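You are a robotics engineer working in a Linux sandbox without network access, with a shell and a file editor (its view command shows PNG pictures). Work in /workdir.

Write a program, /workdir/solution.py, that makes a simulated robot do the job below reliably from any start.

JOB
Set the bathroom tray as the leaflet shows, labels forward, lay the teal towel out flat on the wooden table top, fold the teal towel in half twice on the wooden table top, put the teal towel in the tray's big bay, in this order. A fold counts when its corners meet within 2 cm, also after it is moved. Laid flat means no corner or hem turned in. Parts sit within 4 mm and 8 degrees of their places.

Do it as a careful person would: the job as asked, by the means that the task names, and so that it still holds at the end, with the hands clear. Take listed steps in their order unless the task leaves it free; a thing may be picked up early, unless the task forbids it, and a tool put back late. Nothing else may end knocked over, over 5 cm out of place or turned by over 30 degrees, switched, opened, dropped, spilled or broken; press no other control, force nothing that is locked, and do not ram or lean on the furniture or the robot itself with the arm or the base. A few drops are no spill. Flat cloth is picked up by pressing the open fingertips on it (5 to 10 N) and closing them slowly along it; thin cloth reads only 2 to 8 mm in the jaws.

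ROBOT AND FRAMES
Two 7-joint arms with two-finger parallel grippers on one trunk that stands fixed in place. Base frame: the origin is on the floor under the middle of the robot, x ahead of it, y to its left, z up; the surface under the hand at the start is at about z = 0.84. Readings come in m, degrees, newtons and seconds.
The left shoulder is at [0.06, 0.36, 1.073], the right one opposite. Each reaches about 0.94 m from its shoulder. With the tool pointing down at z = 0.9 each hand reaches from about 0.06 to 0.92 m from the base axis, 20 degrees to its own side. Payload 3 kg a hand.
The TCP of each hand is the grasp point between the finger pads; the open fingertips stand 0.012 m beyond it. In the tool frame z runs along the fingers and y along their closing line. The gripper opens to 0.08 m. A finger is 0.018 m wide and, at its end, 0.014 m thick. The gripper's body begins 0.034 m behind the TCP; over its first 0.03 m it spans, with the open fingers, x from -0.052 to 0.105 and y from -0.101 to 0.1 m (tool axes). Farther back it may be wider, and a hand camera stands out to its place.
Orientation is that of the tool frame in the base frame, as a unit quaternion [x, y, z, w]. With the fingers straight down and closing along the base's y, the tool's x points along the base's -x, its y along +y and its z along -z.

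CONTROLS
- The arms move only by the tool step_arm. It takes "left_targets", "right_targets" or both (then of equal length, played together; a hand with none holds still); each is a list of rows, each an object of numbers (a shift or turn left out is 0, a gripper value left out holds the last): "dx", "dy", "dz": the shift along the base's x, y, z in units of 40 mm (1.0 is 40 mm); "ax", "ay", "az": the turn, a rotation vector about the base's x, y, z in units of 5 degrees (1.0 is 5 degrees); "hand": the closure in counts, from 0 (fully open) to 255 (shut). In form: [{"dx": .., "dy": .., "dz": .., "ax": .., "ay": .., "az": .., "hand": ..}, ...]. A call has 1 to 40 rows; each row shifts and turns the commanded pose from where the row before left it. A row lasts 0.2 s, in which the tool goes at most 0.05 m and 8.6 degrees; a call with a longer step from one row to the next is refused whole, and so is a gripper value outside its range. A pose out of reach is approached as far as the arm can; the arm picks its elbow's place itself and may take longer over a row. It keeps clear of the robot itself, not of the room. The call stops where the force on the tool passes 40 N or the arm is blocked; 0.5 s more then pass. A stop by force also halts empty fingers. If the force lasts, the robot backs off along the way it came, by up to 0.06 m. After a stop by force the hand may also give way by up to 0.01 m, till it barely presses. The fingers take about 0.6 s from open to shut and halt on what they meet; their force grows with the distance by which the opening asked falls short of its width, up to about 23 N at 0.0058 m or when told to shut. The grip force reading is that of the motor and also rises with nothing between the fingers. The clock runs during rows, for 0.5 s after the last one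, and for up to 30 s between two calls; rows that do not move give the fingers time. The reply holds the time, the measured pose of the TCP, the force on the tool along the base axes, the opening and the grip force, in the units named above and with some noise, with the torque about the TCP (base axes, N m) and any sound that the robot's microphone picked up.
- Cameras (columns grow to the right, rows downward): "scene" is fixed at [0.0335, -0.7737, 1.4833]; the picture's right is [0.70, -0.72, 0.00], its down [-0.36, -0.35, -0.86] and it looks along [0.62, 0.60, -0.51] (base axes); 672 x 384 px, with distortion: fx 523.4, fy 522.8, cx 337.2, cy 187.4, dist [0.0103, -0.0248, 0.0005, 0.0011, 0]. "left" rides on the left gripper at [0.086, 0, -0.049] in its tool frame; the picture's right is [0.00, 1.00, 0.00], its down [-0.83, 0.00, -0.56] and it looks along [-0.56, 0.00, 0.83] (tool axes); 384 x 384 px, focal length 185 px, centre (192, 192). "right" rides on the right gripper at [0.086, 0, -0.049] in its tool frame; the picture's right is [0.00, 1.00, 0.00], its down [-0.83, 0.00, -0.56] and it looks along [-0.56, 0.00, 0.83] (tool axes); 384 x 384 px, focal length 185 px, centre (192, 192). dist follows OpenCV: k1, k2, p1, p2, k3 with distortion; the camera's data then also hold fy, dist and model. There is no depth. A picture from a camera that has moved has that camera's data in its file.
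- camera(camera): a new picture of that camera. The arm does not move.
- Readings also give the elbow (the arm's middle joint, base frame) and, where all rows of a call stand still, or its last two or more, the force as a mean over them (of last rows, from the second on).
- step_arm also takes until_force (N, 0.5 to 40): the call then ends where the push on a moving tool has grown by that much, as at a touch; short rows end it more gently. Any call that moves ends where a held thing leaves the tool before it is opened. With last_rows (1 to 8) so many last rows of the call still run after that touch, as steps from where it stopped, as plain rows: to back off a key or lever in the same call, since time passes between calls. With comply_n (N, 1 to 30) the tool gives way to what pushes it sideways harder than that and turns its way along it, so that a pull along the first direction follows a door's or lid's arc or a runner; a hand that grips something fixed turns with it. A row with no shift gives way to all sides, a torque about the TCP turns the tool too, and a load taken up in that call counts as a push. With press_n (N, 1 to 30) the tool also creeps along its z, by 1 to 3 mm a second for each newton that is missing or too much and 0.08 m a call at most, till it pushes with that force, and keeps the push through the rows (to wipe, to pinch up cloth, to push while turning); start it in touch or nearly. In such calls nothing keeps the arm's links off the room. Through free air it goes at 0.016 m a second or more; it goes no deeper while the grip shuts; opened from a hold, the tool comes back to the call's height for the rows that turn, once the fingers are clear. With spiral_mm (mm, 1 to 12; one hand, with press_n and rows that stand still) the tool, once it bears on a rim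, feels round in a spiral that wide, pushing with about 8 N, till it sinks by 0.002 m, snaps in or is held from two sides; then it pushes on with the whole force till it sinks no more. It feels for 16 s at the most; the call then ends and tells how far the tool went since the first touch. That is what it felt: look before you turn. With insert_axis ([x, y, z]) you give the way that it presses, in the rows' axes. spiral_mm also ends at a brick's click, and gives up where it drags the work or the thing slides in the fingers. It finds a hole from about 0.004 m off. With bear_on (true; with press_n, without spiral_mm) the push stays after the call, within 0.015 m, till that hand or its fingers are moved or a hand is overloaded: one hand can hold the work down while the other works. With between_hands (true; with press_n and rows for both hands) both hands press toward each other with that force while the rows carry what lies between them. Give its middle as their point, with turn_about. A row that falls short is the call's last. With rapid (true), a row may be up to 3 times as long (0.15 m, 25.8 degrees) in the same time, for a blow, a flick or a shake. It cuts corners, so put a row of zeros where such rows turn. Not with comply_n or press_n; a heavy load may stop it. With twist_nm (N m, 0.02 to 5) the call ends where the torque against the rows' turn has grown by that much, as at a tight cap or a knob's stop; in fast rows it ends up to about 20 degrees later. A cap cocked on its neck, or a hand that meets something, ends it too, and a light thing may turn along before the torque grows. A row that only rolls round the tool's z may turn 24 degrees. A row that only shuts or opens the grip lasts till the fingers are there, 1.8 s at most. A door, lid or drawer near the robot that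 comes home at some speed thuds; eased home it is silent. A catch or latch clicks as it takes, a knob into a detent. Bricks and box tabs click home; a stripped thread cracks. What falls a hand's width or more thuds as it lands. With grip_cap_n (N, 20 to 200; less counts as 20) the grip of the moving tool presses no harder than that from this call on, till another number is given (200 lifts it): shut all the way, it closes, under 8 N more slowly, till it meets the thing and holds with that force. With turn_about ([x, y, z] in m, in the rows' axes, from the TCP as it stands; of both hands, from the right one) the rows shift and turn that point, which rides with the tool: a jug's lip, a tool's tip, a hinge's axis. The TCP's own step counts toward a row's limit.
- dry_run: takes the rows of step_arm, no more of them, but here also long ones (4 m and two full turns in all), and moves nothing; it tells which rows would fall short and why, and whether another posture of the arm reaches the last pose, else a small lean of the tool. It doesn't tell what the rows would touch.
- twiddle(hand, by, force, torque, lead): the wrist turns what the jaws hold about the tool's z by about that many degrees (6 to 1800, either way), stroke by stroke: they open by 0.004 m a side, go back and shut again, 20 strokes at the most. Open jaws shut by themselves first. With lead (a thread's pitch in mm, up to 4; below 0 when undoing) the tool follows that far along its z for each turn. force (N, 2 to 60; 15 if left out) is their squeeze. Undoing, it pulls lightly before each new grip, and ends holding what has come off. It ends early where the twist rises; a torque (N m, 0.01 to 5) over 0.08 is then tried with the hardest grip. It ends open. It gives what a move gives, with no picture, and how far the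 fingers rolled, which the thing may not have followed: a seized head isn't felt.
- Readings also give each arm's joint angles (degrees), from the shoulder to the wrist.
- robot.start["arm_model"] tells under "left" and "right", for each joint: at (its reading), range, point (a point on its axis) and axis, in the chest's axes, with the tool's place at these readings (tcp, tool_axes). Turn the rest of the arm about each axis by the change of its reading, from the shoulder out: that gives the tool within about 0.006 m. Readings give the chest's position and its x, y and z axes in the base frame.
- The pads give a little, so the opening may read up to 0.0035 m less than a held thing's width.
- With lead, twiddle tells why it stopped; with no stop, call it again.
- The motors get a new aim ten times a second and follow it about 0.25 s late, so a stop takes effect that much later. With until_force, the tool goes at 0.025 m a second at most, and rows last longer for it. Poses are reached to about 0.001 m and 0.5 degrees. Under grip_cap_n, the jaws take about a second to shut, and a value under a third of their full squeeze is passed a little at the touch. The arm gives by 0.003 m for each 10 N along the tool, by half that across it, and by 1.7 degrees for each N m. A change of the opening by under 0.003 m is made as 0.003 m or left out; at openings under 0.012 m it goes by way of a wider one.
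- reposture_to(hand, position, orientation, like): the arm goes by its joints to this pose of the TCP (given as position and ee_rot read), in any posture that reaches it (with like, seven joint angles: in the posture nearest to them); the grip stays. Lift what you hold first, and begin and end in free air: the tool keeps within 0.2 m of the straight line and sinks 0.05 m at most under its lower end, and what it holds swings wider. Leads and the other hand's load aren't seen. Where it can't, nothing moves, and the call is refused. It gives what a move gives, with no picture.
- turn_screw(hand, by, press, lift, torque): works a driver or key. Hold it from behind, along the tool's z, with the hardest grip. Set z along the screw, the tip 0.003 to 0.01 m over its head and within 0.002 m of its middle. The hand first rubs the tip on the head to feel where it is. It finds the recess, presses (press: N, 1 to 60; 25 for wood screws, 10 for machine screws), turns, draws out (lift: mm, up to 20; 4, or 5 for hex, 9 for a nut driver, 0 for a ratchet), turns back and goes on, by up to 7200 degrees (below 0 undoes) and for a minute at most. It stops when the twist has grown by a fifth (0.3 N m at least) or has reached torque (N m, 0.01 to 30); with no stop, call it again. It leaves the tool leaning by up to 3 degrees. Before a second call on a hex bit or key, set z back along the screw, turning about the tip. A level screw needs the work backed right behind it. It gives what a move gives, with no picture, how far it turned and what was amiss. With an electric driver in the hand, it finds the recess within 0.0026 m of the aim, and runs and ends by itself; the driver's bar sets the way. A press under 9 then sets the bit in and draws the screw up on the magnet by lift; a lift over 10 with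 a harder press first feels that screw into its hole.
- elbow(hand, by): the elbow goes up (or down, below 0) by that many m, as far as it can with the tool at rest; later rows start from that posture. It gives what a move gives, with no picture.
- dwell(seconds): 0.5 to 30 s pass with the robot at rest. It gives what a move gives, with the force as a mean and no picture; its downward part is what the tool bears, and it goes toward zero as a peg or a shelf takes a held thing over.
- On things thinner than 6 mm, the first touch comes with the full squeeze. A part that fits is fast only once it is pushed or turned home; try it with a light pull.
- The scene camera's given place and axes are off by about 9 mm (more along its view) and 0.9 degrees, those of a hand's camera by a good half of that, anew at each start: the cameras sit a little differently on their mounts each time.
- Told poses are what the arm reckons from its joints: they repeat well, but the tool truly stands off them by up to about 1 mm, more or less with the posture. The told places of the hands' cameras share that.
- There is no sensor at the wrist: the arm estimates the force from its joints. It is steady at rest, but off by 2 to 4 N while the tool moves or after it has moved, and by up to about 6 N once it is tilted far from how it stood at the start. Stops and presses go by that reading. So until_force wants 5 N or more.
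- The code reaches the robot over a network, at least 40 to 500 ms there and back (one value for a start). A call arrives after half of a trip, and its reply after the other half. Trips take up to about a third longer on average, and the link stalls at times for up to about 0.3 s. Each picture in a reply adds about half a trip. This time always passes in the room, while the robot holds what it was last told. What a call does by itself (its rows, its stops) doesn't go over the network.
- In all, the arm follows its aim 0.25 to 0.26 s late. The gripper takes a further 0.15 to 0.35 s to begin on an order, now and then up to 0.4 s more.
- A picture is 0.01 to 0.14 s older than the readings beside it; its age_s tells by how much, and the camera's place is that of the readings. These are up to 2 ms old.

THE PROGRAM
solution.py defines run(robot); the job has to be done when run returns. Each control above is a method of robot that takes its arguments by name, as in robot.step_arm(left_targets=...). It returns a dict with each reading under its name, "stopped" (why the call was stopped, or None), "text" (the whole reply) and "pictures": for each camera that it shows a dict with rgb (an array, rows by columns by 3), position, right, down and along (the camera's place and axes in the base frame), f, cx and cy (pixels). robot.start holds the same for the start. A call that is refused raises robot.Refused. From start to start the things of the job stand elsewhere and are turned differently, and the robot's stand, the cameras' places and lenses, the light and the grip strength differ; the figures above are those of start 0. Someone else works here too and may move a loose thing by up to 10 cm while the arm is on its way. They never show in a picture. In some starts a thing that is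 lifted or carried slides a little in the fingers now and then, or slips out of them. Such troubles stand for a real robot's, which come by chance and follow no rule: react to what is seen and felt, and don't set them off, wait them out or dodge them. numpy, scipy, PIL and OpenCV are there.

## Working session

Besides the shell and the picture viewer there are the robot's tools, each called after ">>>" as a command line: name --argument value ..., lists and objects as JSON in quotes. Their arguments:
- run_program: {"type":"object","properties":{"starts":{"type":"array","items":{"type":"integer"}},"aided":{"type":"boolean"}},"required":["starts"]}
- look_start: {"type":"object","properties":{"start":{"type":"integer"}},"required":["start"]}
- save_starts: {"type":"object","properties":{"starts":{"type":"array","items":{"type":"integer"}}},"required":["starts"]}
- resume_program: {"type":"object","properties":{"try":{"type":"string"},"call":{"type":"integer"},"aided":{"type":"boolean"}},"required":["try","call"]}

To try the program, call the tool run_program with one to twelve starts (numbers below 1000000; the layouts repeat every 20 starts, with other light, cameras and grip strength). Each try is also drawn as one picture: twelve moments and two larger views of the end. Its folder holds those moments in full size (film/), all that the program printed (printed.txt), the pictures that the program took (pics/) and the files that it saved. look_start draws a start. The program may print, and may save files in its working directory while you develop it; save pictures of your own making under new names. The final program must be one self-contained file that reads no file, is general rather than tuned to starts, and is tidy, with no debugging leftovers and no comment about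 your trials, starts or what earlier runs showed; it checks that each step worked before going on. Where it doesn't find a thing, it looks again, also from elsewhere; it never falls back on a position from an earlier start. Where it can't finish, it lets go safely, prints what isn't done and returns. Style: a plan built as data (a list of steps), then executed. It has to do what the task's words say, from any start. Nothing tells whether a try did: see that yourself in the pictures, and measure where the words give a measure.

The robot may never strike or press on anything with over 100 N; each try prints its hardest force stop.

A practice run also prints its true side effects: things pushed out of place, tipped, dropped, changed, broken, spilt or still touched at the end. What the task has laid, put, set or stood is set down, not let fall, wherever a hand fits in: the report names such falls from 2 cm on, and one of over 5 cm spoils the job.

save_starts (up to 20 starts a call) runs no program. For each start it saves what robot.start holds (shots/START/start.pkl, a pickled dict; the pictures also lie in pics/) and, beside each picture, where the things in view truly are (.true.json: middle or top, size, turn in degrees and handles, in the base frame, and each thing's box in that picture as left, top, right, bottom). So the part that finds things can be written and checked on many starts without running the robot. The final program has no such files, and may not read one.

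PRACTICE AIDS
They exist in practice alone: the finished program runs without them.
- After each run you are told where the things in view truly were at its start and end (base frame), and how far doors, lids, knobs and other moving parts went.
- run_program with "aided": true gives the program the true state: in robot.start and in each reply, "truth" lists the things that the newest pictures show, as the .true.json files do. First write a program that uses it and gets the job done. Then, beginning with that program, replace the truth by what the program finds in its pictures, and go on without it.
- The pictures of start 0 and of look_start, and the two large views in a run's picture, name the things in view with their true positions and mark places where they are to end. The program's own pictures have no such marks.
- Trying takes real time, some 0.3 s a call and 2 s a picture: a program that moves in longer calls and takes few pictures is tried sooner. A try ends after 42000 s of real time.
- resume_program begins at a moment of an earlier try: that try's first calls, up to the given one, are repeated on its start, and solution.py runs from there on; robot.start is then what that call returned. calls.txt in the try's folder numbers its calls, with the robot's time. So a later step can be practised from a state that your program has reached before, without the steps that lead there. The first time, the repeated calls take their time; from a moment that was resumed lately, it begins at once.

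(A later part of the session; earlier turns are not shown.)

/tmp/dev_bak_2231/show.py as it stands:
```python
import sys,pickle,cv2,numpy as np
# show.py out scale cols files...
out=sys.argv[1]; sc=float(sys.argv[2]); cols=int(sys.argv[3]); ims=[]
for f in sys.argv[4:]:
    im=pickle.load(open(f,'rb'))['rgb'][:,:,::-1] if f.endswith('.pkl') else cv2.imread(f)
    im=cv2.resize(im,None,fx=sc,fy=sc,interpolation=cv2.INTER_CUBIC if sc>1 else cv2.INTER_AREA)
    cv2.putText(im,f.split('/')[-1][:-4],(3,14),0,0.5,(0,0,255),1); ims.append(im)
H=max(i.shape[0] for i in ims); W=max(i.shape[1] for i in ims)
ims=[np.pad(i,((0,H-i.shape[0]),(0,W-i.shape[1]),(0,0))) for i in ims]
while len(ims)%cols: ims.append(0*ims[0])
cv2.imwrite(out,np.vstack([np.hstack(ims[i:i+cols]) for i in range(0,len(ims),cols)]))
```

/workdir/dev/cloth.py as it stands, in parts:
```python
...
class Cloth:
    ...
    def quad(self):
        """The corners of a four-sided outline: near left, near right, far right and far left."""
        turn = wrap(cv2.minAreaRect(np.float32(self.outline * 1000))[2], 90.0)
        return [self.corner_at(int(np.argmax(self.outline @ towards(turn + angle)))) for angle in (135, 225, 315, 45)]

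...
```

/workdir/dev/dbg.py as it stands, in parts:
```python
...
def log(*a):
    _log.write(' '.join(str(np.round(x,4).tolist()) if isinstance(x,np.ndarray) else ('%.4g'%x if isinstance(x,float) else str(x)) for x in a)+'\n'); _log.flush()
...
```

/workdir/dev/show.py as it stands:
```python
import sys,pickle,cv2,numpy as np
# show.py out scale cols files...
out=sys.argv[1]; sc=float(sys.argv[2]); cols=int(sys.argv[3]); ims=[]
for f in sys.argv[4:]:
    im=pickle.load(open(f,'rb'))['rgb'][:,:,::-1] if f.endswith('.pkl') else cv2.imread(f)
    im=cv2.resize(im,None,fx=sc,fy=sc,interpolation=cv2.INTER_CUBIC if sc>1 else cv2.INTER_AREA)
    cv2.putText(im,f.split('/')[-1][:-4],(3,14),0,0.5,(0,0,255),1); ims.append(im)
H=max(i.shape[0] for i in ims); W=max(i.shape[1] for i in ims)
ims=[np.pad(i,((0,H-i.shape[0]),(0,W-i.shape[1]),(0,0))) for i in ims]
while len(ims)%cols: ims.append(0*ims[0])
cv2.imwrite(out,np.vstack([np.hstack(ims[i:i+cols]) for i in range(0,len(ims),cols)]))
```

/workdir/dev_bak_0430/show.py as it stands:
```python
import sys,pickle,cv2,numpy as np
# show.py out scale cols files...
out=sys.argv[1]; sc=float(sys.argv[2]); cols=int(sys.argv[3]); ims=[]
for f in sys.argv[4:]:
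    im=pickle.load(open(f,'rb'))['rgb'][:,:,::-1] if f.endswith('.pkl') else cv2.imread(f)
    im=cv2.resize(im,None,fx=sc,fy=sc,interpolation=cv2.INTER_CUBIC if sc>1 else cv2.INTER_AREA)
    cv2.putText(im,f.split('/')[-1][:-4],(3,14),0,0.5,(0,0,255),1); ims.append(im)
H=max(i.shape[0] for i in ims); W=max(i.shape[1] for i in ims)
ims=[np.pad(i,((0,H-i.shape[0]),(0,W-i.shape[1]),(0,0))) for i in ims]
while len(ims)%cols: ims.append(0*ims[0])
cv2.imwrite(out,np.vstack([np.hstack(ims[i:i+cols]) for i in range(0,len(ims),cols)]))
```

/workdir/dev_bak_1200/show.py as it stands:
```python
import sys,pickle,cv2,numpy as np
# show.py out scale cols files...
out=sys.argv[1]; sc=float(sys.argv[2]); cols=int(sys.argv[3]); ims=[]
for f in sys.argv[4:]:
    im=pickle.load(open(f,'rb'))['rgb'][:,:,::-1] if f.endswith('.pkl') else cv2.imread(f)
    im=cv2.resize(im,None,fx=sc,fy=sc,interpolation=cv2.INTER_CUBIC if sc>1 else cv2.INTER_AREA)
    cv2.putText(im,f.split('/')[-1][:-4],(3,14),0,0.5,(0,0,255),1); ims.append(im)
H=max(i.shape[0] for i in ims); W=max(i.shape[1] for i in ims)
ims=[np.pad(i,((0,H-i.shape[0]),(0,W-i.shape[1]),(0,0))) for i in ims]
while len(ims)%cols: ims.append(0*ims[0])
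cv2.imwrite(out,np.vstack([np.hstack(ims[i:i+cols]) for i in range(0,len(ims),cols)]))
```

>>> run_program --starts '[700,300,802,708,815,716,636,35]' --aided true

```text
start 700: the program ran to its end; ended at 158 s after 71 calls; force stops 0; side effects: none; picture: runs/055_start700/film.png
truly, at the start (base frame, m): shampoo refill middle [0.64, 0.005, 0.894], turned -60.0 degrees; shower gel refill middle [0.64, 0.12, 0.894], turned -125.0 degrees; body lotion refill middle [0.64, 0.062, 0.894], turned -70.0 degrees; tooth mug middle [0.55, 0.11, 0.887], turned -90.0 degrees; china soap dish middle [0.555, 0.018, 0.856], turned -10.0 degrees; lemon soap middle [0.467, 0.095, 0.856], turned -102.0 degrees; mug cover middle [0.465, 0.01, 0.854], turned -90.0 degrees; teal towel middle [0.561, -0.287, 0.86], its own corners [[0.641, -0.198, 0.843], [0.567, -0.272, 0.843], [0.389, -0.252, 0.843], [0.569, -0.449, 0.843]], 35% lying open; wooden table top top [0.795, -0.3, 0.84], turned -90.0 degrees; tray's big bay top [0.555, 0.064, 0.846], turned -90.0 degrees; small cream tub middle [0.522, 0.601, 0.902], turned -90.0 degrees; yellow t-shirt middle [0.518, 0.407, 0.89], its own corners (two of the hem, then the upper outer ends) [[0.51, 0.487, 0.858], [0.521, 0.415, 0.857], [0.42, 0.358, 0.857], [0.594, 0.462, 0.857]], the middle of its top edge [0.494, 0.319, 0.864], 20% lying open; small blue tub middle [0.509, 0.411, 0.894], turned -90.0 degrees; film sleeve middle [0.7, -0.6, 0.84], its own corners [[0.76, -0.68, 0.84], [0.76, -0.52, 0.84], [0.64, -0.52, 0.84], [0.64, -0.68, 0.84]], 100% lying open; face towel middle [0.82, 0.38, 1.039], its own corners [[0.952, 0.313, 1.037], [0.951, 0.318, 1.042], [0.69, 0.32, 1.043], [0.691, 0.316,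 1.037]], 52% lying open; bathroom tray leaflet middle [0.895, -0.425, 0.973], turned -90.0 degrees
truly, at the end (base frame, m): mug cover middle [0.465, 0.01, 0.854], turned -90.0 degrees; teal towel middle [0.638, -0.391, 0.851], its own corners [[0.705, -0.483, 0.843], [0.711, -0.491, 0.848], [0.713, -0.491, 0.854], [0.711, -0.48, 0.861]], 27% lying open; wooden table top top [0.795, -0.3, 0.84], turned -90.0 degrees; bathroom tray leaflet middle [0.895, -0.425, 0.973], turned -90.0 degrees; yellow t-shirt middle [0.518, 0.407, 0.89], its own corners (two of the hem, then the upper outer ends) [[0.51, 0.487, 0.858], [0.521, 0.415, 0.857], [0.42, 0.358, 0.857], [0.594, 0.462, 0.857]], the middle of its top edge [0.494, 0.319, 0.864], 20% lying open; small blue tub middle [0.509, 0.411, 0.894], turned -90.0 degrees; small cream tub middle [0.522, 0.601, 0.902], turned -90.0 degrees; film sleeve middle [0.7, -0.6, 0.84], its own corners [[0.76, -0.68, 0.84], [0.76, -0.52, 0.84], [0.64, -0.52, 0.84], [0.64, -0.68, 0.84]], 100% lying open
truly, parts that move: stud press ram slides from 0 (shut) to 46 (open) mm: -0 at the start, -0 to -0 on the way, -0 at the end; laundry scale pan slides from 0 (shut) to 30 (open) mm: 0.3 at the start, 0.3 to 0.3 on the way, 0.3 at the end; bag sealer arm turns from 0 (shut) to 24 (open) degrees: -0 at the start, -0 to -0 on the way, -0 at the end
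done: lay the towel flat
done: fold the towel once
done: fold the towel again

start 300: the program ran to its end; ended at 139 s after 57 calls; force stops 0; side effects: none; picture: runs/055_start300/film.png
truly, at the start (base frame, m): shampoo refill middle [0.64, 0.005, 0.894], turned -60.0 degrees; shower gel refill middle [0.64, 0.12, 0.894], turned -125.0 degrees; body lotion refill middle [0.64, 0.062, 0.894], turned -70.0 degrees; tooth mug middle [0.55, 0.11, 0.887], turned -90.0 degrees; china soap dish middle [0.555, 0.018, 0.856], turned -10.0 degrees; lemon soap middle [0.467, 0.095, 0.856], turned -102.0 degrees; mug cover middle [0.465, 0.01, 0.854], turned -90.0 degrees; teal towel middle [0.561, -0.287, 0.86], its own corners [[0.641, -0.198, 0.843], [0.567, -0.272, 0.843], [0.389, -0.252, 0.843], [0.569, -0.449, 0.843]], 35% lying open; wooden table top top [0.795, -0.3, 0.84], turned -90.0 degrees; tray's big bay top [0.555, 0.064, 0.846], turned -90.0 degrees; wooden bathroom tray middle [0.555, 0.11, 0.855], turned -90.0 degrees; stud press lever middle [0.906, 0.06, 1.162], turned to -0.0 degrees (shut 0.0, open 38.0); face towel middle [0.82, 0.38, 1.039], its own corners [[0.952, 0.313, 1.037], [0.951, 0.318, 1.042], [0.69, 0.32, 1.043], [0.691, 0.316, 1.037]], 52% lying open; laundry scale pan middle [0.82, 0.38, 1.035], slid to 0.0003 (shut 0.0, open 0.03); yellow t-shirt middle [0.518, 0.407, 0.89], its own corners (two of the hem, then the upper outer ends) [[0.51, 0.487, 0.858], [0.521, 0.415, 0.857], [0.42, 0.358, 0.857], [0.594, 0.462, 0.857]], the middle of its top edge [0.494, 0.319, 0.864], 20% lying open; stud press ram middle [0.955, 0.06, 0.986], slid to -0.0 (shut 0.0, open 0.046)
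truly, at the end (base frame, m): shampoo refill middle [0.581, 0.209, 0.894], turned -91.0 degrees; shower gel refill middle [0.64, 0.12, 0.894], turned -125.0 degrees; body lotion refill middle [0.64, 0.062, 0.894], turned -70.0 degrees; tooth mug middle [0.55, 0.11, 0.887], turned -90.0 degrees; china soap dish middle [0.555, 0.018, 0.856], turned -10.0 degrees; lemon soap middle [0.467, 0.095, 0.856], turned -102.0 degrees; mug cover middle [0.465, 0.01, 0.854], turned -90.0 degrees; teal towel middle [0.63, -0.396, 0.852], its own corners [[0.701, -0.499, 0.849], [0.696, -0.49, 0.843], [0.701, -0.49, 0.865], [0.7, -0.5, 0.854]], 26% lying open; wooden table top top [0.795, -0.3, 0.84], turned -90.0 degrees; bathroom tray leaflet middle [0.895, -0.425, 0.973], turned -90.0 degrees; yellow t-shirt middle [0.518, 0.407, 0.89], its own corners (two of the hem, then the upper outer ends) [[0.51, 0.487, 0.858], [0.521, 0.415, 0.857], [0.42, 0.358, 0.857], [0.594, 0.462, 0.857]], the middle of its top edge [0.494, 0.319, 0.864], 20% lying open; small blue tub middle [0.509, 0.411, 0.894], turned -90.0 degrees; small cream tub middle [0.522, 0.601, 0.902], turned -90.0 degrees; film sleeve middle [0.7, -0.6, 0.84], its own corners [[0.76, -0.68, 0.84], [0.76, -0.52, 0.84], [0.64, -0.52, 0.84], [0.64, -0.68, 0.84]], 100% lying open; lid middle [1.05, -0.5, 1.019], turned -90.0 degrees; lid middle [1.07, -0.4, 1.009], turned -90.0 degrees
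truly, parts that move: stud press lever turns from 0 (shut) to 38 (open) degrees: -0 at the start, -0 to -0 on the way, -0 at the end; laundry scale pan slides from 0 (shut) to 30 (open) mm: 0.3 at the start, 0.3 to 0.3 on the way, 0.3 at the end; stud press ram slides from 0 (shut) to 46 (open) mm: -0 at the start, -0 to -0 on the way, -0 at the end; spray bottle trigger turns from 0 (shut) to 20 (open) degrees: -0 at the start, -0 to -0 on the way, -0 at the end; bag sealer arm turns from 0 (shut) to 24 (open) degrees: -0 at the start, -0 to -0 on the way, -0 at the end
done: lay the towel flat
done: fold the towel once
done: fold the towel again

start 802: the program ran to its end; ended at 75 s after 32 calls; force stops 0; side effects: teal towel is still touched; picture: runs/055_start802/film.png
truly, at the start (base frame, m): shampoo refill middle [0.54, -0.095, 0.894], turned -60.0 degrees; shower gel refill middle [0.54, 0.02, 0.894], turned -125.0 degrees; body lotion refill middle [0.54, -0.038, 0.894], turned -70.0 degrees; tooth mug middle [0.466, 0.023, 0.887], turned -28.0 degrees; china soap dish middle [0.455, -0.082, 0.856], turned -10.0 degrees; lemon soap middle [0.367, -0.005, 0.856], turned -102.0 degrees; mug cover middle [0.365, -0.09, 0.854], turned -90.0 degrees; teal towel middle [0.461, -0.387, 0.86], its own corners [[0.541, -0.298, 0.843], [0.467, -0.372, 0.843], [0.289, -0.352, 0.843], [0.469, -0.549, 0.843]], 35% lying open; wooden table top top [0.695, -0.4, 0.84], turned -90.0 degrees; tray's big bay top [0.455, -0.036, 0.846], turned -90.0 degrees; stud press lever middle [0.806, -0.04, 1.162], turned to -0.0 degrees (shut 0.0, open 38.0); wooden bathroom tray middle [0.455, 0.01, 0.855], turned -90.0 degrees; bathroom tray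 leaflet middle [0.795, -0.525, 0.973], turned -90.0 degrees; film sleeve middle [0.6, -0.7, 0.84], its own corners [[0.66, -0.78, 0.84], [0.66, -0.62, 0.84], [0.54, -0.62, 0.84], [0.54, -0.78, 0.84]], 100% lying open; press stud middle [0.73, -0.025, 0.842], turned 90.0 degrees; press stud middle [0.73, -0.06, 0.842], turned 90.0 degrees
truly, at the end (base frame, m): shampoo refill middle [0.48, 0.108, 0.894], turned -90.0 degrees; shower gel refill middle [0.54, 0.02, 0.894], turned -125.0 degrees; body lotion refill middle [0.54, -0.038, 0.894], turned -70.0 degrees; tooth mug middle [0.466, 0.023, 0.887], turned -28.0 degrees; china soap dish middle [0.455, -0.082, 0.856], turned -10.0 degrees; mug cover middle [0.365, -0.09, 0.854], turned -90.0 degrees; teal towel middle [0.374, -0.31, 0.848], its own corners [[0.566, -0.443, 0.843], [0.491, -0.17, 0.843], [0.195, -0.205, 0.853], [0.339, -0.445, 0.86]], 67% lying open; wooden table top top [0.695, -0.4, 0.84], turned -90.0 degrees; tray's big bay top [0.455, -0.036, 0.846], turned -90.0 degrees; press stud middle [0.73, -0.13, 0.842], turned 90.0 degrees; press stud middle [0.73, -0.095, 0.842], turned 90.0 degrees; wooden bathroom tray middle [0.455, 0.01, 0.855], turned -90.0 degrees; press stud middle [0.73, -0.06, 0.842], turned 90.0 degrees; stud press lever middle [0.806, -0.04, 1.162], turned to -0.0 degrees (shut 0.0, open 38.0); press stud middle [0.73, -0.025, 0.842], turned 90.0 degrees; bathroom tray leaflet middle [0.795, -0.525, 0.973], turned -90.0 degrees
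truly, parts that move: stud press lever turns from 0 (shut) to 38 (open) degrees: -0 at the start, -0 to -0 on the way, -0 at the end; stud press ram slides from 0 (shut) to 46 (open) mm: -0 at the start, -0 to -0 on the way, -0 at the end; laundry scale pan slides from 0 (shut) to 30 (open) mm: 0.3 at the start, 0.3 to 0.3 on the way, 0.3 at the end
setback: lay the towel flat: the towel's far corner could not be taken

start 708: the program ran to its end; ended at 149 s after 63 calls; force stops 0; side effects: none; picture: runs/055_start708/film.png
truly, at the start (base frame, m): shampoo refill middle [0.54, -0.045, 0.894], turned -60.0 degrees; shower gel refill middle [0.514, 0.067, 0.894], turned 22.0 degrees; body lotion refill middle [0.54, 0.012, 0.894], turned -70.0 degrees; tooth mug middle [0.45, 0.06, 0.887], turned -90.0 degrees; china soap dish middle [0.455, -0.032, 0.856], turned -10.0 degrees; lemon soap middle [0.367, 0.045, 0.856], turned -102.0 degrees; mug cover middle [0.365, -0.04, 0.854], turned -90.0 degrees; teal towel middle [0.461, -0.337, 0.86], its own corners [[0.541, -0.248, 0.843], [0.467, -0.322, 0.843], [0.289, -0.302, 0.843], [0.469, -0.499, 0.843]], 35% lying open; wooden table top top [0.695, -0.35, 0.84], turned -90.0 degrees; tray's big bay top [0.455, 0.014, 0.846], turned -90.0 degrees; wooden bathroom tray middle [0.455, 0.06, 0.855], turned -90.0 degrees; yellow t-shirt middle [0.418, 0.357, 0.89], its own corners (two of the hem, then the upper outer ends) [[0.41, 0.437, 0.858], [0.421, 0.365, 0.857], [0.32, 0.308, 0.857], [0.494, 0.412, 0.857]], the middle of its top edge [0.394, 0.27, 0.864], 20% lying open; small blue tub middle [0.409, 0.361, 0.894], turned -90.0 degrees
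truly, at the end (base frame, m): china soap dish middle [0.455, -0.032, 0.856], turned -10.0 degrees; mug cover middle [0.365, -0.04, 0.854], turned -90.0 degrees; teal towel middle [0.53, -0.442, 0.851], its own corners [[0.602, -0.547, 0.849], [0.598, -0.541, 0.843], [0.595, -0.535, 0.862], [0.599, -0.548, 0.854]], 26% lying open; wooden table top top [0.695, -0.35, 0.84], turned -90.0 degrees; bathroom tray leaflet middle [0.795, -0.475, 0.973], turned -90.0 degrees; small cream tub middle [0.422, 0.551, 0.902], turned -90.0 degrees; yellow t-shirt middle [0.418, 0.357, 0.89], its own corners (two of the hem, then the upper outer ends) [[0.41, 0.437, 0.858], [0.421, 0.365, 0.857], [0.32, 0.308, 0.857], [0.494, 0.412, 0.857]], the middle of its top edge [0.394, 0.27, 0.864], 20% lying open; small blue tub middle [0.409, 0.361, 0.894], turned -90.0 degrees; film sleeve middle [0.6, -0.65, 0.84], its own corners [[0.66, -0.73, 0.84], [0.66, -0.57, 0.84], [0.54, -0.57, 0.84], [0.54, -0.73, 0.84]], 100% lying open; lid middle [0.95, -0.55, 1.019], turned -90.0 degrees; lid middle [0.97, -0.45, 1.009], turned -90.0 degrees; face towel middle [0.72, 0.33, 1.039], its own corners [[0.852, 0.264, 1.037], [0.851, 0.269, 1.042], [0.59, 0.27, 1.043], [0.591, 0.266, 1.037]], 52% lying open; laundry scale pan middle [0.72, 0.33, 1.035], slid to 0.0003 (shut 0.0, open 0.03)
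truly, parts that move: laundry scale pan slides from 0 (shut) to 30 (open) mm: 0.3 at the start, 0.3 to 0.3 on the way, 0.3 at the end; stud press lever turns from 0 (shut) to 38 (open) degrees: -0 at the start, -0 to -0 on the way, -0 at the end; stud press ram slides from 0 (shut) to 46 (open) mm: -0 at the start, -0 to -0 on the way, -0 at the end; spray bottle trigger turns from 0 (shut) to 20 (open) degrees: -0 at the start, -0 to -0 on the way, -0 at the end; bag sealer arm turns from 0 (shut) to 24 (open) degrees: -0 at the start, -0 to -0 on the way, -0 at the end
done: lay the towel flat
done: fold the towel once
done: fold the towel again

start 815: the program ran to its end; ended at 126 s after 57 calls; force stops 0; side effects: none; picture: runs/055_start815/film.png
truly, at the start (base frame, m): shampoo refill middle [0.59, -0.045, 0.894], turned -60.0 degrees; shower gel refill middle [0.568, 0.093, 0.894], turned -89.0 degrees; body lotion refill middle [0.59, 0.012, 0.894], turned -70.0 degrees; tooth mug middle [0.5, 0.06, 0.887], turned -90.0 degrees; china soap dish middle [0.505, -0.032, 0.856], turned -10.0 degrees; lemon soap middle [0.417, 0.045, 0.856], turned -102.0 degrees; mug cover middle [0.415, -0.04, 0.854], turned -90.0 degrees; teal towel middle [0.511, -0.337, 0.86], its own corners [[0.591, -0.248, 0.843], [0.517, -0.322, 0.843], [0.339, -0.302, 0.843], [0.519, -0.499, 0.843]], 35% lying open; wooden table top top [0.745, -0.35, 0.84], turned -90.0 degrees; tray's big bay top [0.505, 0.014, 0.846], turned -90.0 degrees; small cream tub middle [0.472, 0.551, 0.902], turned -90.0 degrees; yellow t-shirt middle [0.468, 0.357, 0.89], its own corners (two of the hem, then the upper outer ends) [[0.46, 0.437, 0.858], [0.471,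 0.366, 0.857], [0.37, 0.308, 0.857], [0.544, 0.412, 0.857]], the middle of its top edge [0.444, 0.27, 0.864], 20% lying open; small blue tub middle [0.459, 0.361, 0.894], turned -90.0 degrees; face towel middle [0.77, 0.33, 1.039], its own corners [[0.902, 0.264, 1.037], [0.901, 0.269, 1.042], [0.64, 0.27, 1.043], [0.641, 0.266, 1.037]], 52% lying open; laundry scale pan middle [0.77, 0.33, 1.035], slid to 0.0003 (shut 0.0, open 0.03); film sleeve middle [0.65, -0.65, 0.84], its own corners [[0.71, -0.73, 0.84], [0.71, -0.57, 0.84], [0.59, -0.57, 0.84], [0.59, -0.73, 0.84]], 100% lying open
truly, at the end (base frame, m): shampoo refill middle [0.53, 0.159, 0.894], turned -89.0 degrees; shower gel refill middle [0.568, 0.093, 0.894], turned -89.0 degrees; body lotion refill middle [0.59, 0.012, 0.894], turned -70.0 degrees; tooth mug middle [0.5, 0.06, 0.887], turned -90.0 degrees; china soap dish middle [0.505, -0.032, 0.856], turned -10.0 degrees; lemon soap middle [0.417, 0.045, 0.856], turned -102.0 degrees; mug cover middle [0.415, -0.04, 0.854], turned -90.0 degrees; teal towel middle [0.585, -0.446, 0.852], its own corners [[0.658, -0.55, 0.849], [0.651, -0.545, 0.843], [0.655, -0.538, 0.862], [0.655, -0.55, 0.855]], 27% lying open; wooden table top top [0.745, -0.35, 0.84], turned -90.0 degrees; tray's big bay top [0.505, 0.014, 0.846], turned -90.0 degrees; bathroom tray leaflet middle [0.845, -0.475, 0.973], turned -90.0 degrees; small cream tub middle [0.472, 0.551, 0.902], turned -90.0 degrees; small blue tub middle [0.459, 0.361, 0.894], turned -90.0 degrees; film sleeve middle [0.65, -0.65, 0.84], its own corners [[0.71, -0.73, 0.84], [0.71, -0.57, 0.84], [0.59, -0.57, 0.84], [0.59, -0.73, 0.84]], 100% lying open
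truly, parts that move: laundry scale pan slides from 0 (shut) to 30 (open) mm: 0.3 at the start, 0.3 to 0.3 on the way, 0.3 at the end; stud press lever turns from 0 (shut) to 38 (open) degrees: -0 at the start, -0 to -0 on the way, -0 at the end; stud press ram slides from 0 (shut) to 46 (open) mm: -0 at the start, -0 to -0 on the way, -0 at the end; spray bottle trigger turns from 0 (shut) to 20 (open) degrees: -0 at the start, -0 to -0 on the way, -0 at the end; bag sealer arm turns from 0 (shut) to 24 (open) degrees: -0 at the start, -0 to -0 on the way, -0 at the end
done: lay the towel flat
done: fold the towel once
done: fold the towel again

start 716: the program ran to its end; ended at 131 s after 61 calls; force stops 0; side effects: none; picture: runs/055_start716/film.png
truly, at the start (base frame, m): shampoo refill middle [0.54, -0.145, 0.894], turned -60.0 degrees; shower gel refill middle [0.521, -0.028, 0.894], turned 88.0 degrees; body lotion refill middle [0.54, -0.088, 0.894], turned -70.0 degrees; tooth mug middle [0.45, -0.04, 0.887], turned -90.0 degrees; china soap dish middle [0.455, -0.132, 0.856], turned -10.0 degrees; lemon soap middle [0.367, -0.055, 0.856], turned -102.0 degrees; mug cover middle [0.365, -0.14, 0.854], turned -90.0 degrees; teal towel middle [0.461, -0.437, 0.86], its own corners [[0.541, -0.348, 0.843], [0.467, -0.422, 0.843], [0.289, -0.402, 0.843], [0.469, -0.599, 0.843]], 35% lying open; wooden table top top [0.695, -0.45, 0.84], turned -90.0 degrees; tray's big bay top [0.455, -0.086, 0.846], turned -90.0 degrees; wooden bathroom tray middle [0.455, -0.04, 0.855], turned -90.0 degrees; stud press lever middle [0.806, -0.09, 1.162], turned to -0.0 degrees (shut 0.0, open 38.0); press stud middle [0.73, -0.075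, 0.842], turned 90.0 degrees; press stud middle [0.73, -0.11, 0.842], turned 90.0 degrees; face towel middle [0.72, 0.23, 1.039], its own corners [[0.852, 0.164, 1.037], [0.851, 0.169, 1.042], [0.59, 0.17, 1.043], [0.591, 0.166, 1.037]], 52% lying open; laundry scale pan middle [0.72, 0.23, 1.035], slid to 0.0003 (shut 0.0, open 0.03)
truly, at the end (base frame, m): shampoo refill middle [0.481, 0.058, 0.894], turned -90.0 degrees; shower gel refill middle [0.521, -0.028, 0.894], turned 88.0 degrees; body lotion refill middle [0.54, -0.088, 0.894], turned -70.0 degrees; tooth mug middle [0.45, -0.04, 0.887], turned -90.0 degrees; china soap dish middle [0.455, -0.132, 0.856], turned -10.0 degrees; lemon soap middle [0.367, -0.055, 0.856], turned -102.0 degrees; mug cover middle [0.365, -0.14, 0.854], turned -90.0 degrees; teal towel middle [0.531, -0.539, 0.851], its own corners [[0.605, -0.644, 0.849], [0.599, -0.635, 0.843], [0.602, -0.63, 0.86], [0.603, -0.641, 0.854]], 26% lying open; wooden table top top [0.695, -0.45, 0.84], turned -90.0 degrees; tray's big bay top [0.455, -0.086, 0.846], turned -90.0 degrees; bathroom tray leaflet middle [0.795, -0.575, 0.973], turned -90.0 degrees; film sleeve middle [0.6, -0.75, 0.84], its own corners [[0.66, -0.83, 0.84], [0.66, -0.67, 0.84], [0.54, -0.67, 0.84], [0.54, -0.83, 0.84]], 100% lying open; small blue tub middle [0.409, 0.261, 0.894], turned -90.0 degrees; lid middle [0.97, -0.55, 1.009], turned -90.0 degrees; measuring beaker middle [0.93, -0.43, 0.885], turned -90.0 degrees
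truly, parts that move: stud press lever turns from 0 (shut) to 38 (open) degrees: -0 at the start, -0 to -0 on the way, -0 at the end; laundry scale pan slides from 0 (shut) to 30 (open) mm: 0.3 at the start, 0.3 to 0.3 on the way, 0.3 at the end; stud press ram slides from 0 (shut) to 46 (open) mm: -0 at the start, -0 to -0 on the way, -0 at the end; bag sealer arm turns from 0 (shut) to 24 (open) degrees: -0 at the start, -0 to -0 on the way, -0 at the end
done: lay the towel flat
done: fold the towel once
done: fold the towel again

start 636: the program ran to its end; ended at 124 s after 59 calls; force stops 0; side effects: none; picture: runs/055_start636/film.png
truly, at the start (base frame, m): shampoo refill middle [0.54, -0.145, 0.894], turned -60.0 degrees; shower gel refill middle [0.521, -0.028, 0.894], turned 88.0 degrees; body lotion refill middle [0.54, -0.088, 0.894], turned -70.0 degrees; tooth mug middle [0.45, -0.04, 0.887], turned -90.0 degrees; china soap dish middle [0.455, -0.132, 0.856], turned -10.0 degrees; lemon soap middle [0.367, -0.055, 0.856], turned -102.0 degrees; mug cover middle [0.365, -0.14, 0.854], turned -90.0 degrees; teal towel middle [0.461, -0.437, 0.86], its own corners [[0.541, -0.348, 0.843], [0.467, -0.422, 0.843], [0.289, -0.402, 0.843], [0.469, -0.599, 0.843]], 35% lying open; wooden table top top [0.695, -0.45, 0.84], turned -90.0 degrees; tray's big bay top [0.455, -0.086, 0.846], turned -90.0 degrees; wooden bathroom tray middle [0.455, -0.04, 0.855], turned -90.0 degrees; stud press lever middle [0.806, -0.09, 1.162], turned to -0.0 degrees (shut 0.0, open 38.0); stud press ram middle [0.855, -0.09, 0.986], slid to -0.0 (shut 0.0, open 0.046); face towel middle [0.72, 0.23, 1.039], its own corners [[0.852, 0.164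, 1.037], [0.851, 0.169, 1.042], [0.59, 0.17, 1.043], [0.591, 0.166, 1.037]], 52% lying open; laundry scale pan middle [0.72, 0.23, 1.035], slid to 0.0003 (shut 0.0, open 0.03); film sleeve middle [0.6, -0.75, 0.84], its own corners [[0.66, -0.83, 0.84], [0.66, -0.67, 0.84], [0.54, -0.67, 0.84], [0.54, -0.83, 0.84]], 100% lying open
truly, at the end (base frame, m): shampoo refill middle [0.481, 0.059, 0.894], turned -90.0 degrees; shower gel refill middle [0.521, -0.028, 0.894], turned 88.0 degrees; body lotion refill middle [0.54, -0.088, 0.894], turned -70.0 degrees; tooth mug middle [0.45, -0.04, 0.887], turned -90.0 degrees; china soap dish middle [0.455, -0.132, 0.856], turned -10.0 degrees; lemon soap middle [0.367, -0.055, 0.856], turned -102.0 degrees; mug cover middle [0.365, -0.14, 0.854], turned -90.0 degrees; teal towel middle [0.525, -0.537, 0.851], its own corners [[0.597, -0.641, 0.848], [0.598, -0.629, 0.843], [0.595, -0.631, 0.861], [0.597, -0.638, 0.854]], 26% lying open; wooden table top top [0.695, -0.45, 0.84], turned -90.0 degrees; tray's big bay top [0.455, -0.086, 0.846], turned -90.0 degrees; bathroom tray leaflet middle [0.795, -0.575, 0.973], turned -90.0 degrees; small cream tub middle [0.422, 0.451, 0.902], turned -90.0 degrees; film sleeve middle [0.6, -0.75, 0.84], its own corners [[0.66, -0.83, 0.84], [0.66, -0.67, 0.84], [0.54, -0.67, 0.84], [0.54, -0.83, 0.84]], 100% lying open; small blue tub middle [0.409, 0.261, 0.894], turned -90.0 degrees; lid middle [0.95, -0.65, 1.019], turned -90.0 degrees; lid middle [0.97, -0.55, 1.009], turned -90.0 degrees
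truly, parts that move: stud press lever turns from 0 (shut) to 38 (open) degrees: -0 at the start, -0 to -0 on the way, -0 at the end; stud press ram slides from 0 (shut) to 46 (open) mm: -0 at the start, -0 to -0 on the way, -0 at the end; laundry scale pan slides from 0 (shut) to 30 (open) mm: 0.3 at the start, 0.3 to 0.3 on the way, 0.3 at the end; spray bottle trigger turns from 0 (shut) to 20 (open) degrees: -0 at the start, -0 to -0 on the way, -0 at the end
done: lay the towel flat
done: fold the towel once
done: fold the towel again

start 35: the program ran to its end; ended at 108 s after 48 calls; force stops 0; side effects: none; picture: runs/055_start35/film.png
truly, at the start (base frame, m): shampoo refill middle [0.59, -0.045, 0.894], turned -60.0 degrees; shower gel refill middle [0.568, 0.093, 0.894], turned -89.0 degrees; body lotion refill middle [0.59, 0.012, 0.894], turned -70.0 degrees; tooth mug middle [0.5, 0.06, 0.887], turned -90.0 degrees; china soap dish middle [0.505, -0.032, 0.856], turned -10.0 degrees; lemon soap middle [0.417, 0.045, 0.856], turned -102.0 degrees; teal towel middle [0.511, -0.337, 0.86], its own corners [[0.591, -0.248, 0.843], [0.517, -0.322, 0.843], [0.339, -0.302, 0.843], [0.519, -0.499, 0.843]], 35% lying open; wooden table top top [0.745, -0.35, 0.84], turned -90.0 degrees; tray's big bay top [0.505, 0.014, 0.846], turned -90.0 degrees; small cream tub middle [0.472, 0.551, 0.902], turned -90.0 degrees; yellow t-shirt middle [0.468, 0.357, 0.89], its own corners (two of the hem, then the upper outer ends) [[0.46, 0.437, 0.858], [0.471, 0.366, 0.857], [0.37, 0.308, 0.857], [0.544, 0.412, 0.857]], the middle of its top edge [0.444, 0.27, 0.864], 20% lying open; small blue tub middle [0.459, 0.361, 0.894], turned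 -90.0 degrees; face towel middle [0.77, 0.33, 1.039], its own corners [[0.902, 0.264, 1.037], [0.901, 0.269, 1.042], [0.64, 0.27, 1.043], [0.641, 0.266, 1.037]], 52% lying open; laundry scale pan middle [0.77, 0.33, 1.035], slid to 0.0003 (shut 0.0, open 0.03); film sleeve middle [0.65, -0.65, 0.84], its own corners [[0.71, -0.73, 0.84], [0.71, -0.57, 0.84], [0.59, -0.57, 0.84], [0.59, -0.73, 0.84]], 100% lying open; bathroom tray leaflet middle [0.845, -0.475, 0.973], turned -90.0 degrees
truly, at the end (base frame, m): shampoo refill middle [0.531, 0.159, 0.894], turned -90.0 degrees; shower gel refill middle [0.568, 0.093, 0.894], turned -89.0 degrees; body lotion refill middle [0.59, 0.012, 0.894], turned -70.0 degrees; tooth mug middle [0.5, 0.06, 0.887], turned -90.0 degrees; china soap dish middle [0.505, -0.032, 0.856], turned -10.0 degrees; lemon soap middle [0.417, 0.045, 0.856], turned -102.0 degrees; mug cover middle [0.415, -0.04, 0.854], turned -90.0 degrees; teal towel middle [0.585, -0.325, 0.847], its own corners [[0.658, -0.529, 0.852], [0.649, -0.528, 0.843], [0.659, -0.12, 0.843], [0.66, -0.129, 0.856]], 50% lying open; wooden table top top [0.745, -0.35, 0.84], turned -90.0 degrees; tray's big bay top [0.505, 0.014, 0.846], turned -90.0 degrees; bathroom tray leaflet middle [0.845, -0.475, 0.973], turned -90.0 degrees; small cream tub middle [0.472, 0.551, 0.902], turned -90.0 degrees; yellow t-shirt middle [0.468, 0.357, 0.89], its own corners (two of the hem, then the upper outer ends) [[0.46, 0.437, 0.858], [0.471, 0.366, 0.857], [0.37, 0.308, 0.857], [0.544, 0.412, 0.857]], the middle of its top edge [0.444, 0.27, 0.864], 20% lying open; small blue tub middle [0.459, 0.361, 0.894], turned -90.0 degrees; stud press lever middle [0.856, 0.01, 1.162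], turned to -0.0 degrees (shut 0.0, open 38.0); lid middle [1.02, -0.45, 1.009], turned -90.0 degrees
truly, parts that move: laundry scale pan slides from 0 (shut) to 30 (open) mm: 0.3 at the start, 0.3 to 0.3 on the way, 0.3 at the end; stud press lever turns from 0 (shut) to 38 (open) degrees: -0 at the start, -0 to -0 on the way, -0 at the end; stud press ram slides from 0 (shut) to 46 (open) mm: -0 at the start, -0 to -0 on the way, -0 at the end; spray bottle trigger turns from 0 (shut) to 20 (open) degrees: -0 at the start, -0 to -0 on the way, -0 at the end
done: lay the towel flat
setback: fold the towel once: it did not come out right
```

```bash
cd /workdir; cat > dev/tq.sh <<'E'
#!/bin/bash
# tq.sh run start [width]: very terse towel log
awk '/^CHECK/{f=1;next} f' /workdir/runs/0$1_start$2/log.txt | grep -vE 'straighten|JOINTS|pinch \[|RAISE|done:|TRANSFER|took|landed| loc ' | sed 's/ true([^)]*)//; s/quad.*sides/sides/; s/True front.*//; s/  */ /g; s/ carry t[0-9]*//; s/ pinch t[0-9]*/P/; s/0\.00//g; s/held//; s/; the commanded pose is now the measured one//; s/ 843)/)/g' | tr '\n' '|' | cut -c1-${3:-1500}; echo
E
chmod +x dev/tq.sh; python3 dev/st1.py 55 | cut -c1-150; python3 dev/st.py 55; for n in 700 802 35 708 300; do echo == $n; dev/tq.sh 55 $n 1100; done
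```

```text
55:300 flat n 413 f 410 l 293 r 297 seen n 414 f 414 z 3 3 3 3 | strip n 405 f 413 lead 16 8 dx 3 4 z 16 17 mv [-4  1] [ 0 -2] lean [0, 0] [0, 0] 6.7/
55:35 flat n 414 f 408 l 278 r 297 seen n 411 f 404 z 3 3 3 3 | strip n 400 f 408 lead 9 1 dx 1 9 z 16 12 mv [ 2 -1] [-2 -1] lean [0, 0] [0, 0] 4.4/4.
55:636 flat n 415 f 406 l 289 r 292 seen n 412 f 405 z 3 3 3 3 | strip n 407 f 410 lead 16 13 dx 3 -3 z 14 18 mv [-2  3] [ 7 -1] lean [0, 0] [0, 0] 4.
55:700 flat n 411 f 412 l 291 r 294 seen n 412 f 414 z 3 3 12 13 | strip n 405 f 413 lead 14 6 dx 6 1 z 12 25 mv [-3  1] [3 0] lean [0, 0] [0, 0] 5.5/
55:708 flat n 413 f 410 l 297 r 295 seen n 412 f 409 z 3 3 3 3 | strip n 409 f 414 lead 10 5 dx 8 3 z 11 16 mv [-5  3] [ 1 -1] lean [0, 0] [0, 0] 6.1/
55:716 flat n 415 f 406 l 294 r 291 seen n 413 f 401 z 3 3 7 3 | strip n 407 f 409 lead 10 8 dx 3 5 z 13 19 mv [-1  2] [ 1 -1] lean [0, 0] [0, 0] 7.0/
55:815 flat n 412 f 412 l 295 r 297 seen n 408 f 409 z 3 3 3 4 | strip n 408 f 416 lead 12 4 dx 4 5 z 14 19 mv [-4  2] [-1 -2] lean [0, 0] [0, 0] 4.4/
55:300 FOLD 0.0086 0.0077 1 |  16   3 | u   9  10   0 v   5   4   5 z 22 max 10
55:636 FOLD 0.0074 0.0064 -5 |  16   3 | u  12   9   2 v  -1  -1  -3 z 18 max 12
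55:700 FOLD 0.0074 0.0062 -3 |  14   6 | u   8   8  -3 v   6   8   6 z 18 max 11
55:708 FOLD 0.0096 0.0074 -2 |  10   8 | u   6   7  -6 v   4   1  -3 z 19 max 13
55:716 FOLD 0.0094 0.0074 -4 |  10   3 | u   9   6  -5 v   6   4   3 z 17 max 14
55:815 FOLD 0.0078 0.0067 -4 |  12   4 | u   5   5  -7 v   7   4   4 z 19 max 12
== 700
 p1 look t27 (641 -198) (567 -272) (389 -252) (569 -449) 0.35| sides (202 202 115 268) bow 59 area 384 |TAKE short (420 -266) (557 -426)| p2 tip (-2 -2)| p3 tip (2 -3)| NOTE ['stopped in row 4 (left hand): the  thing left the tool'] w 0.012 96|  67 5P|DRAG_OPEN|  62 5|  62 5|  62 5|TAKE_CORNER| p5 tip (1 -1)|  41P|HANG_AND_LAY|  62 38| stretch True 0.3528|  62 38| p6 look t89 (425 -487) (721 -462 845) (712 -70 846) (430 -72) 0.96| sides (413 290 399 280) bow 15 area 1155 |TAKE long (441 -99) (438 -457)| p7 tip (1 -1)| p8 tip (-1 -2)|  46 41P|HANG_AND_LAY|  46 38| stretch True 0.373|  46 38| p9 look t120 (702 -481 852) (408 -481) (412 -70) (703 -69 853) 1| sides (412 292 415 291) bow 6 area 1217 |FOLD_ONCE| p10 tip (1 1)| p11 tip (-2 3)|  55 55P|  55 55| p12 look t140 (705 -481 845) (706 -487 865) (706 -82 852) (700 -68 847) 0.51| sides (425 146 419 144) bow 6 area 596 |FOLD_TWICE| p13 tip (11 2)| p13 hem (653 -69) shift -3|  74P|  62| p14 look t158 (705 -483) (711 -491 848) (713 -491 854) (711 -480 861) 0.27| sides (198 150 209 146) bow 5 area 300 |END|

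== 802
 p1 look t32 (541 -298) (467 -372) (289 -352) (469 -549) 0.35| sides (200 202 112 265) bow 56 area 385 |TAKE short (321 -366) (457 -524)| p2 tip (1 0)| p3 tip (2 -2)|  63 43P|DRAG_OPEN|  5 43|  5 43|  5 43|TAKE_CORNER|END|

== 35
 p1 look t26 (591 -248) (517 -322) (339 -302) (519 -499) 0.35| sides (198 200 114 266) bow 56 area 381 |TAKE short (371 -317) (507 -474)| p2 tip (-1 -1)| p3 tip (2 -3)|  57 42P|DRAG_OPEN|  52 39|  52 39|  39 39|TAKE_CORNER| p5 tip (1 0)|  44P|HANG_AND_LAY|  39 42| stretch True 0.3624|  39 39| p6 look t88 (354 -523) (651 -527) (657 -119) (379 -109) 0.98| sides (412 293 405 279) bow 12 area 1165 |FOLD_ONCE| p7 tip (1 1)| p8 tip (-2 -2)|  44 44P|  44 44| p9 look t108 (658 -529 852) (649 -528) (659 -120) (660 -129 856) 0.5| sides (423 144 400 138) bow 10 area 578 |END|

== 708
 p1 look t32 (541 -248) (467 -322) (289 -302) (469 -499) 0.35| sides (198 202 114 266) bow 57 area 390 |TAKE short (321 -316) (457 -476)| p2 tip (-1 2)| p3 tip (2 -2)|  62 46P|DRAG_OPEN|  5 44|  49 44|  49 46|TAKE_CORNER| p5 tip (13 -6)|  49P|HANG_AND_LAY| NOTE ['left hand out of reach, approached as far as the arm can: row 13 (row 13: the arm would meet the other arm; short by 5 m and 1.0 degrees)'] w 5 47|  5 47| NOTE ['left hand out of reach, approached as far as the arm can: row 1'] w 5 47|  49 47| stretch True 0.3664|  49 47| p6 look t107 (303 -537) (598 -540) (601 -130) (304 -124) 1| sides (412 290 410 296) bow 8 area 1205 |FOLD_ONCE| p7 tip (0 0)| p8 tip (-1 -1)|  61 48P|  49 48| p9 look t130 (602 -546 856) (599 -541) (596 -127) (604 -137 851) 0.51| sides (423 146 413 148) bow 8 area 601 |FOLD_TWICE| p10 tip (8 -1)| p10 hem (555 -128) shift -2|  96P|  74| p11 look t148 (602 -547 849) (598 -541) (595 -535 862) (599 -548 854) 0.26| sides (197 147 209 144) bow 4 area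 294 |END|

== 300
 p1 look t29 (641 -198) (567 -272) (389 -252) (569 -449) 0.35| sides (204 199 119 267) bow 56 area 398 |TAKE short (416 -264) (555 -427)| p2 tip (2 0)| p3 tip (3 0)|  61 48P|DRAG_OPEN|  51 45|  51 45|  51 45|TAKE_CORNER| p5 tip (2 -2)|  51P|HANG_AND_LAY|  48 48| stretch True 0.3744|  48 48| p6 look t94 (399 -487) (696 -486) (702 -76) (409 -74) 1| sides (414 296 414 295) bow 9 area 1224 |FOLD_ONCE| p7 tip (3 1)| p8 tip (0 2)|  67 61P|  67 61| p9 look t117 (700 -496 857) (696 -488) (698 -75) (701 -91 856) 0.52| sides (424 150 420 147) bow 9 area 607 |FOLD_TWICE| p10 tip (-8 3)| p10 hem (649 -75) shift 1|  86P|  77| p11 look t138 (701 -499 849) (696 -490) (701 -490 865) (700 -500 854) 0.26| sides (201 151 214 144) bow 4 area 305 |END|
```

```bash
cd /workdir; ls runs/055_start802/*.pkl; tail -8 runs/055_start802/log.txt | cut -c1-200; python3 dev/tv.py 0.24 4 55:35:6 55:700:6 55:802:4 55:716:6; cp v/a.png v/b.png; python3 dev/show.py v/c.png 1.146 4 runs/055_start802/p004.pkl runs/055_start708/p004.pkl runs/055_start708/p005.pkl runs/055_start300/p004.pkl; python3 dev/show.py v/a.png 1 1 v/b.png v/c.png
```

```text
runs/055_start802/p001.pkl
runs/055_start802/p002.pkl
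runs/055_start802/p003.pkl
runs/055_start802/p004.pkl
runs/055_start802/p005.pkl
runs/055_start802/p006.pkl
  pinch [322, -366, 856, -7, -6, 1] [458, -527, 857, 148, -15, 10]
  held 0.0063 0.0043 pinch t52
DRAG_OPEN
  held 0.005 0.0043 carry t58
  held 0.005 0.0043 carry t60
  held 0.005 0.0043 carry t65
TAKE_CORNER
END
```

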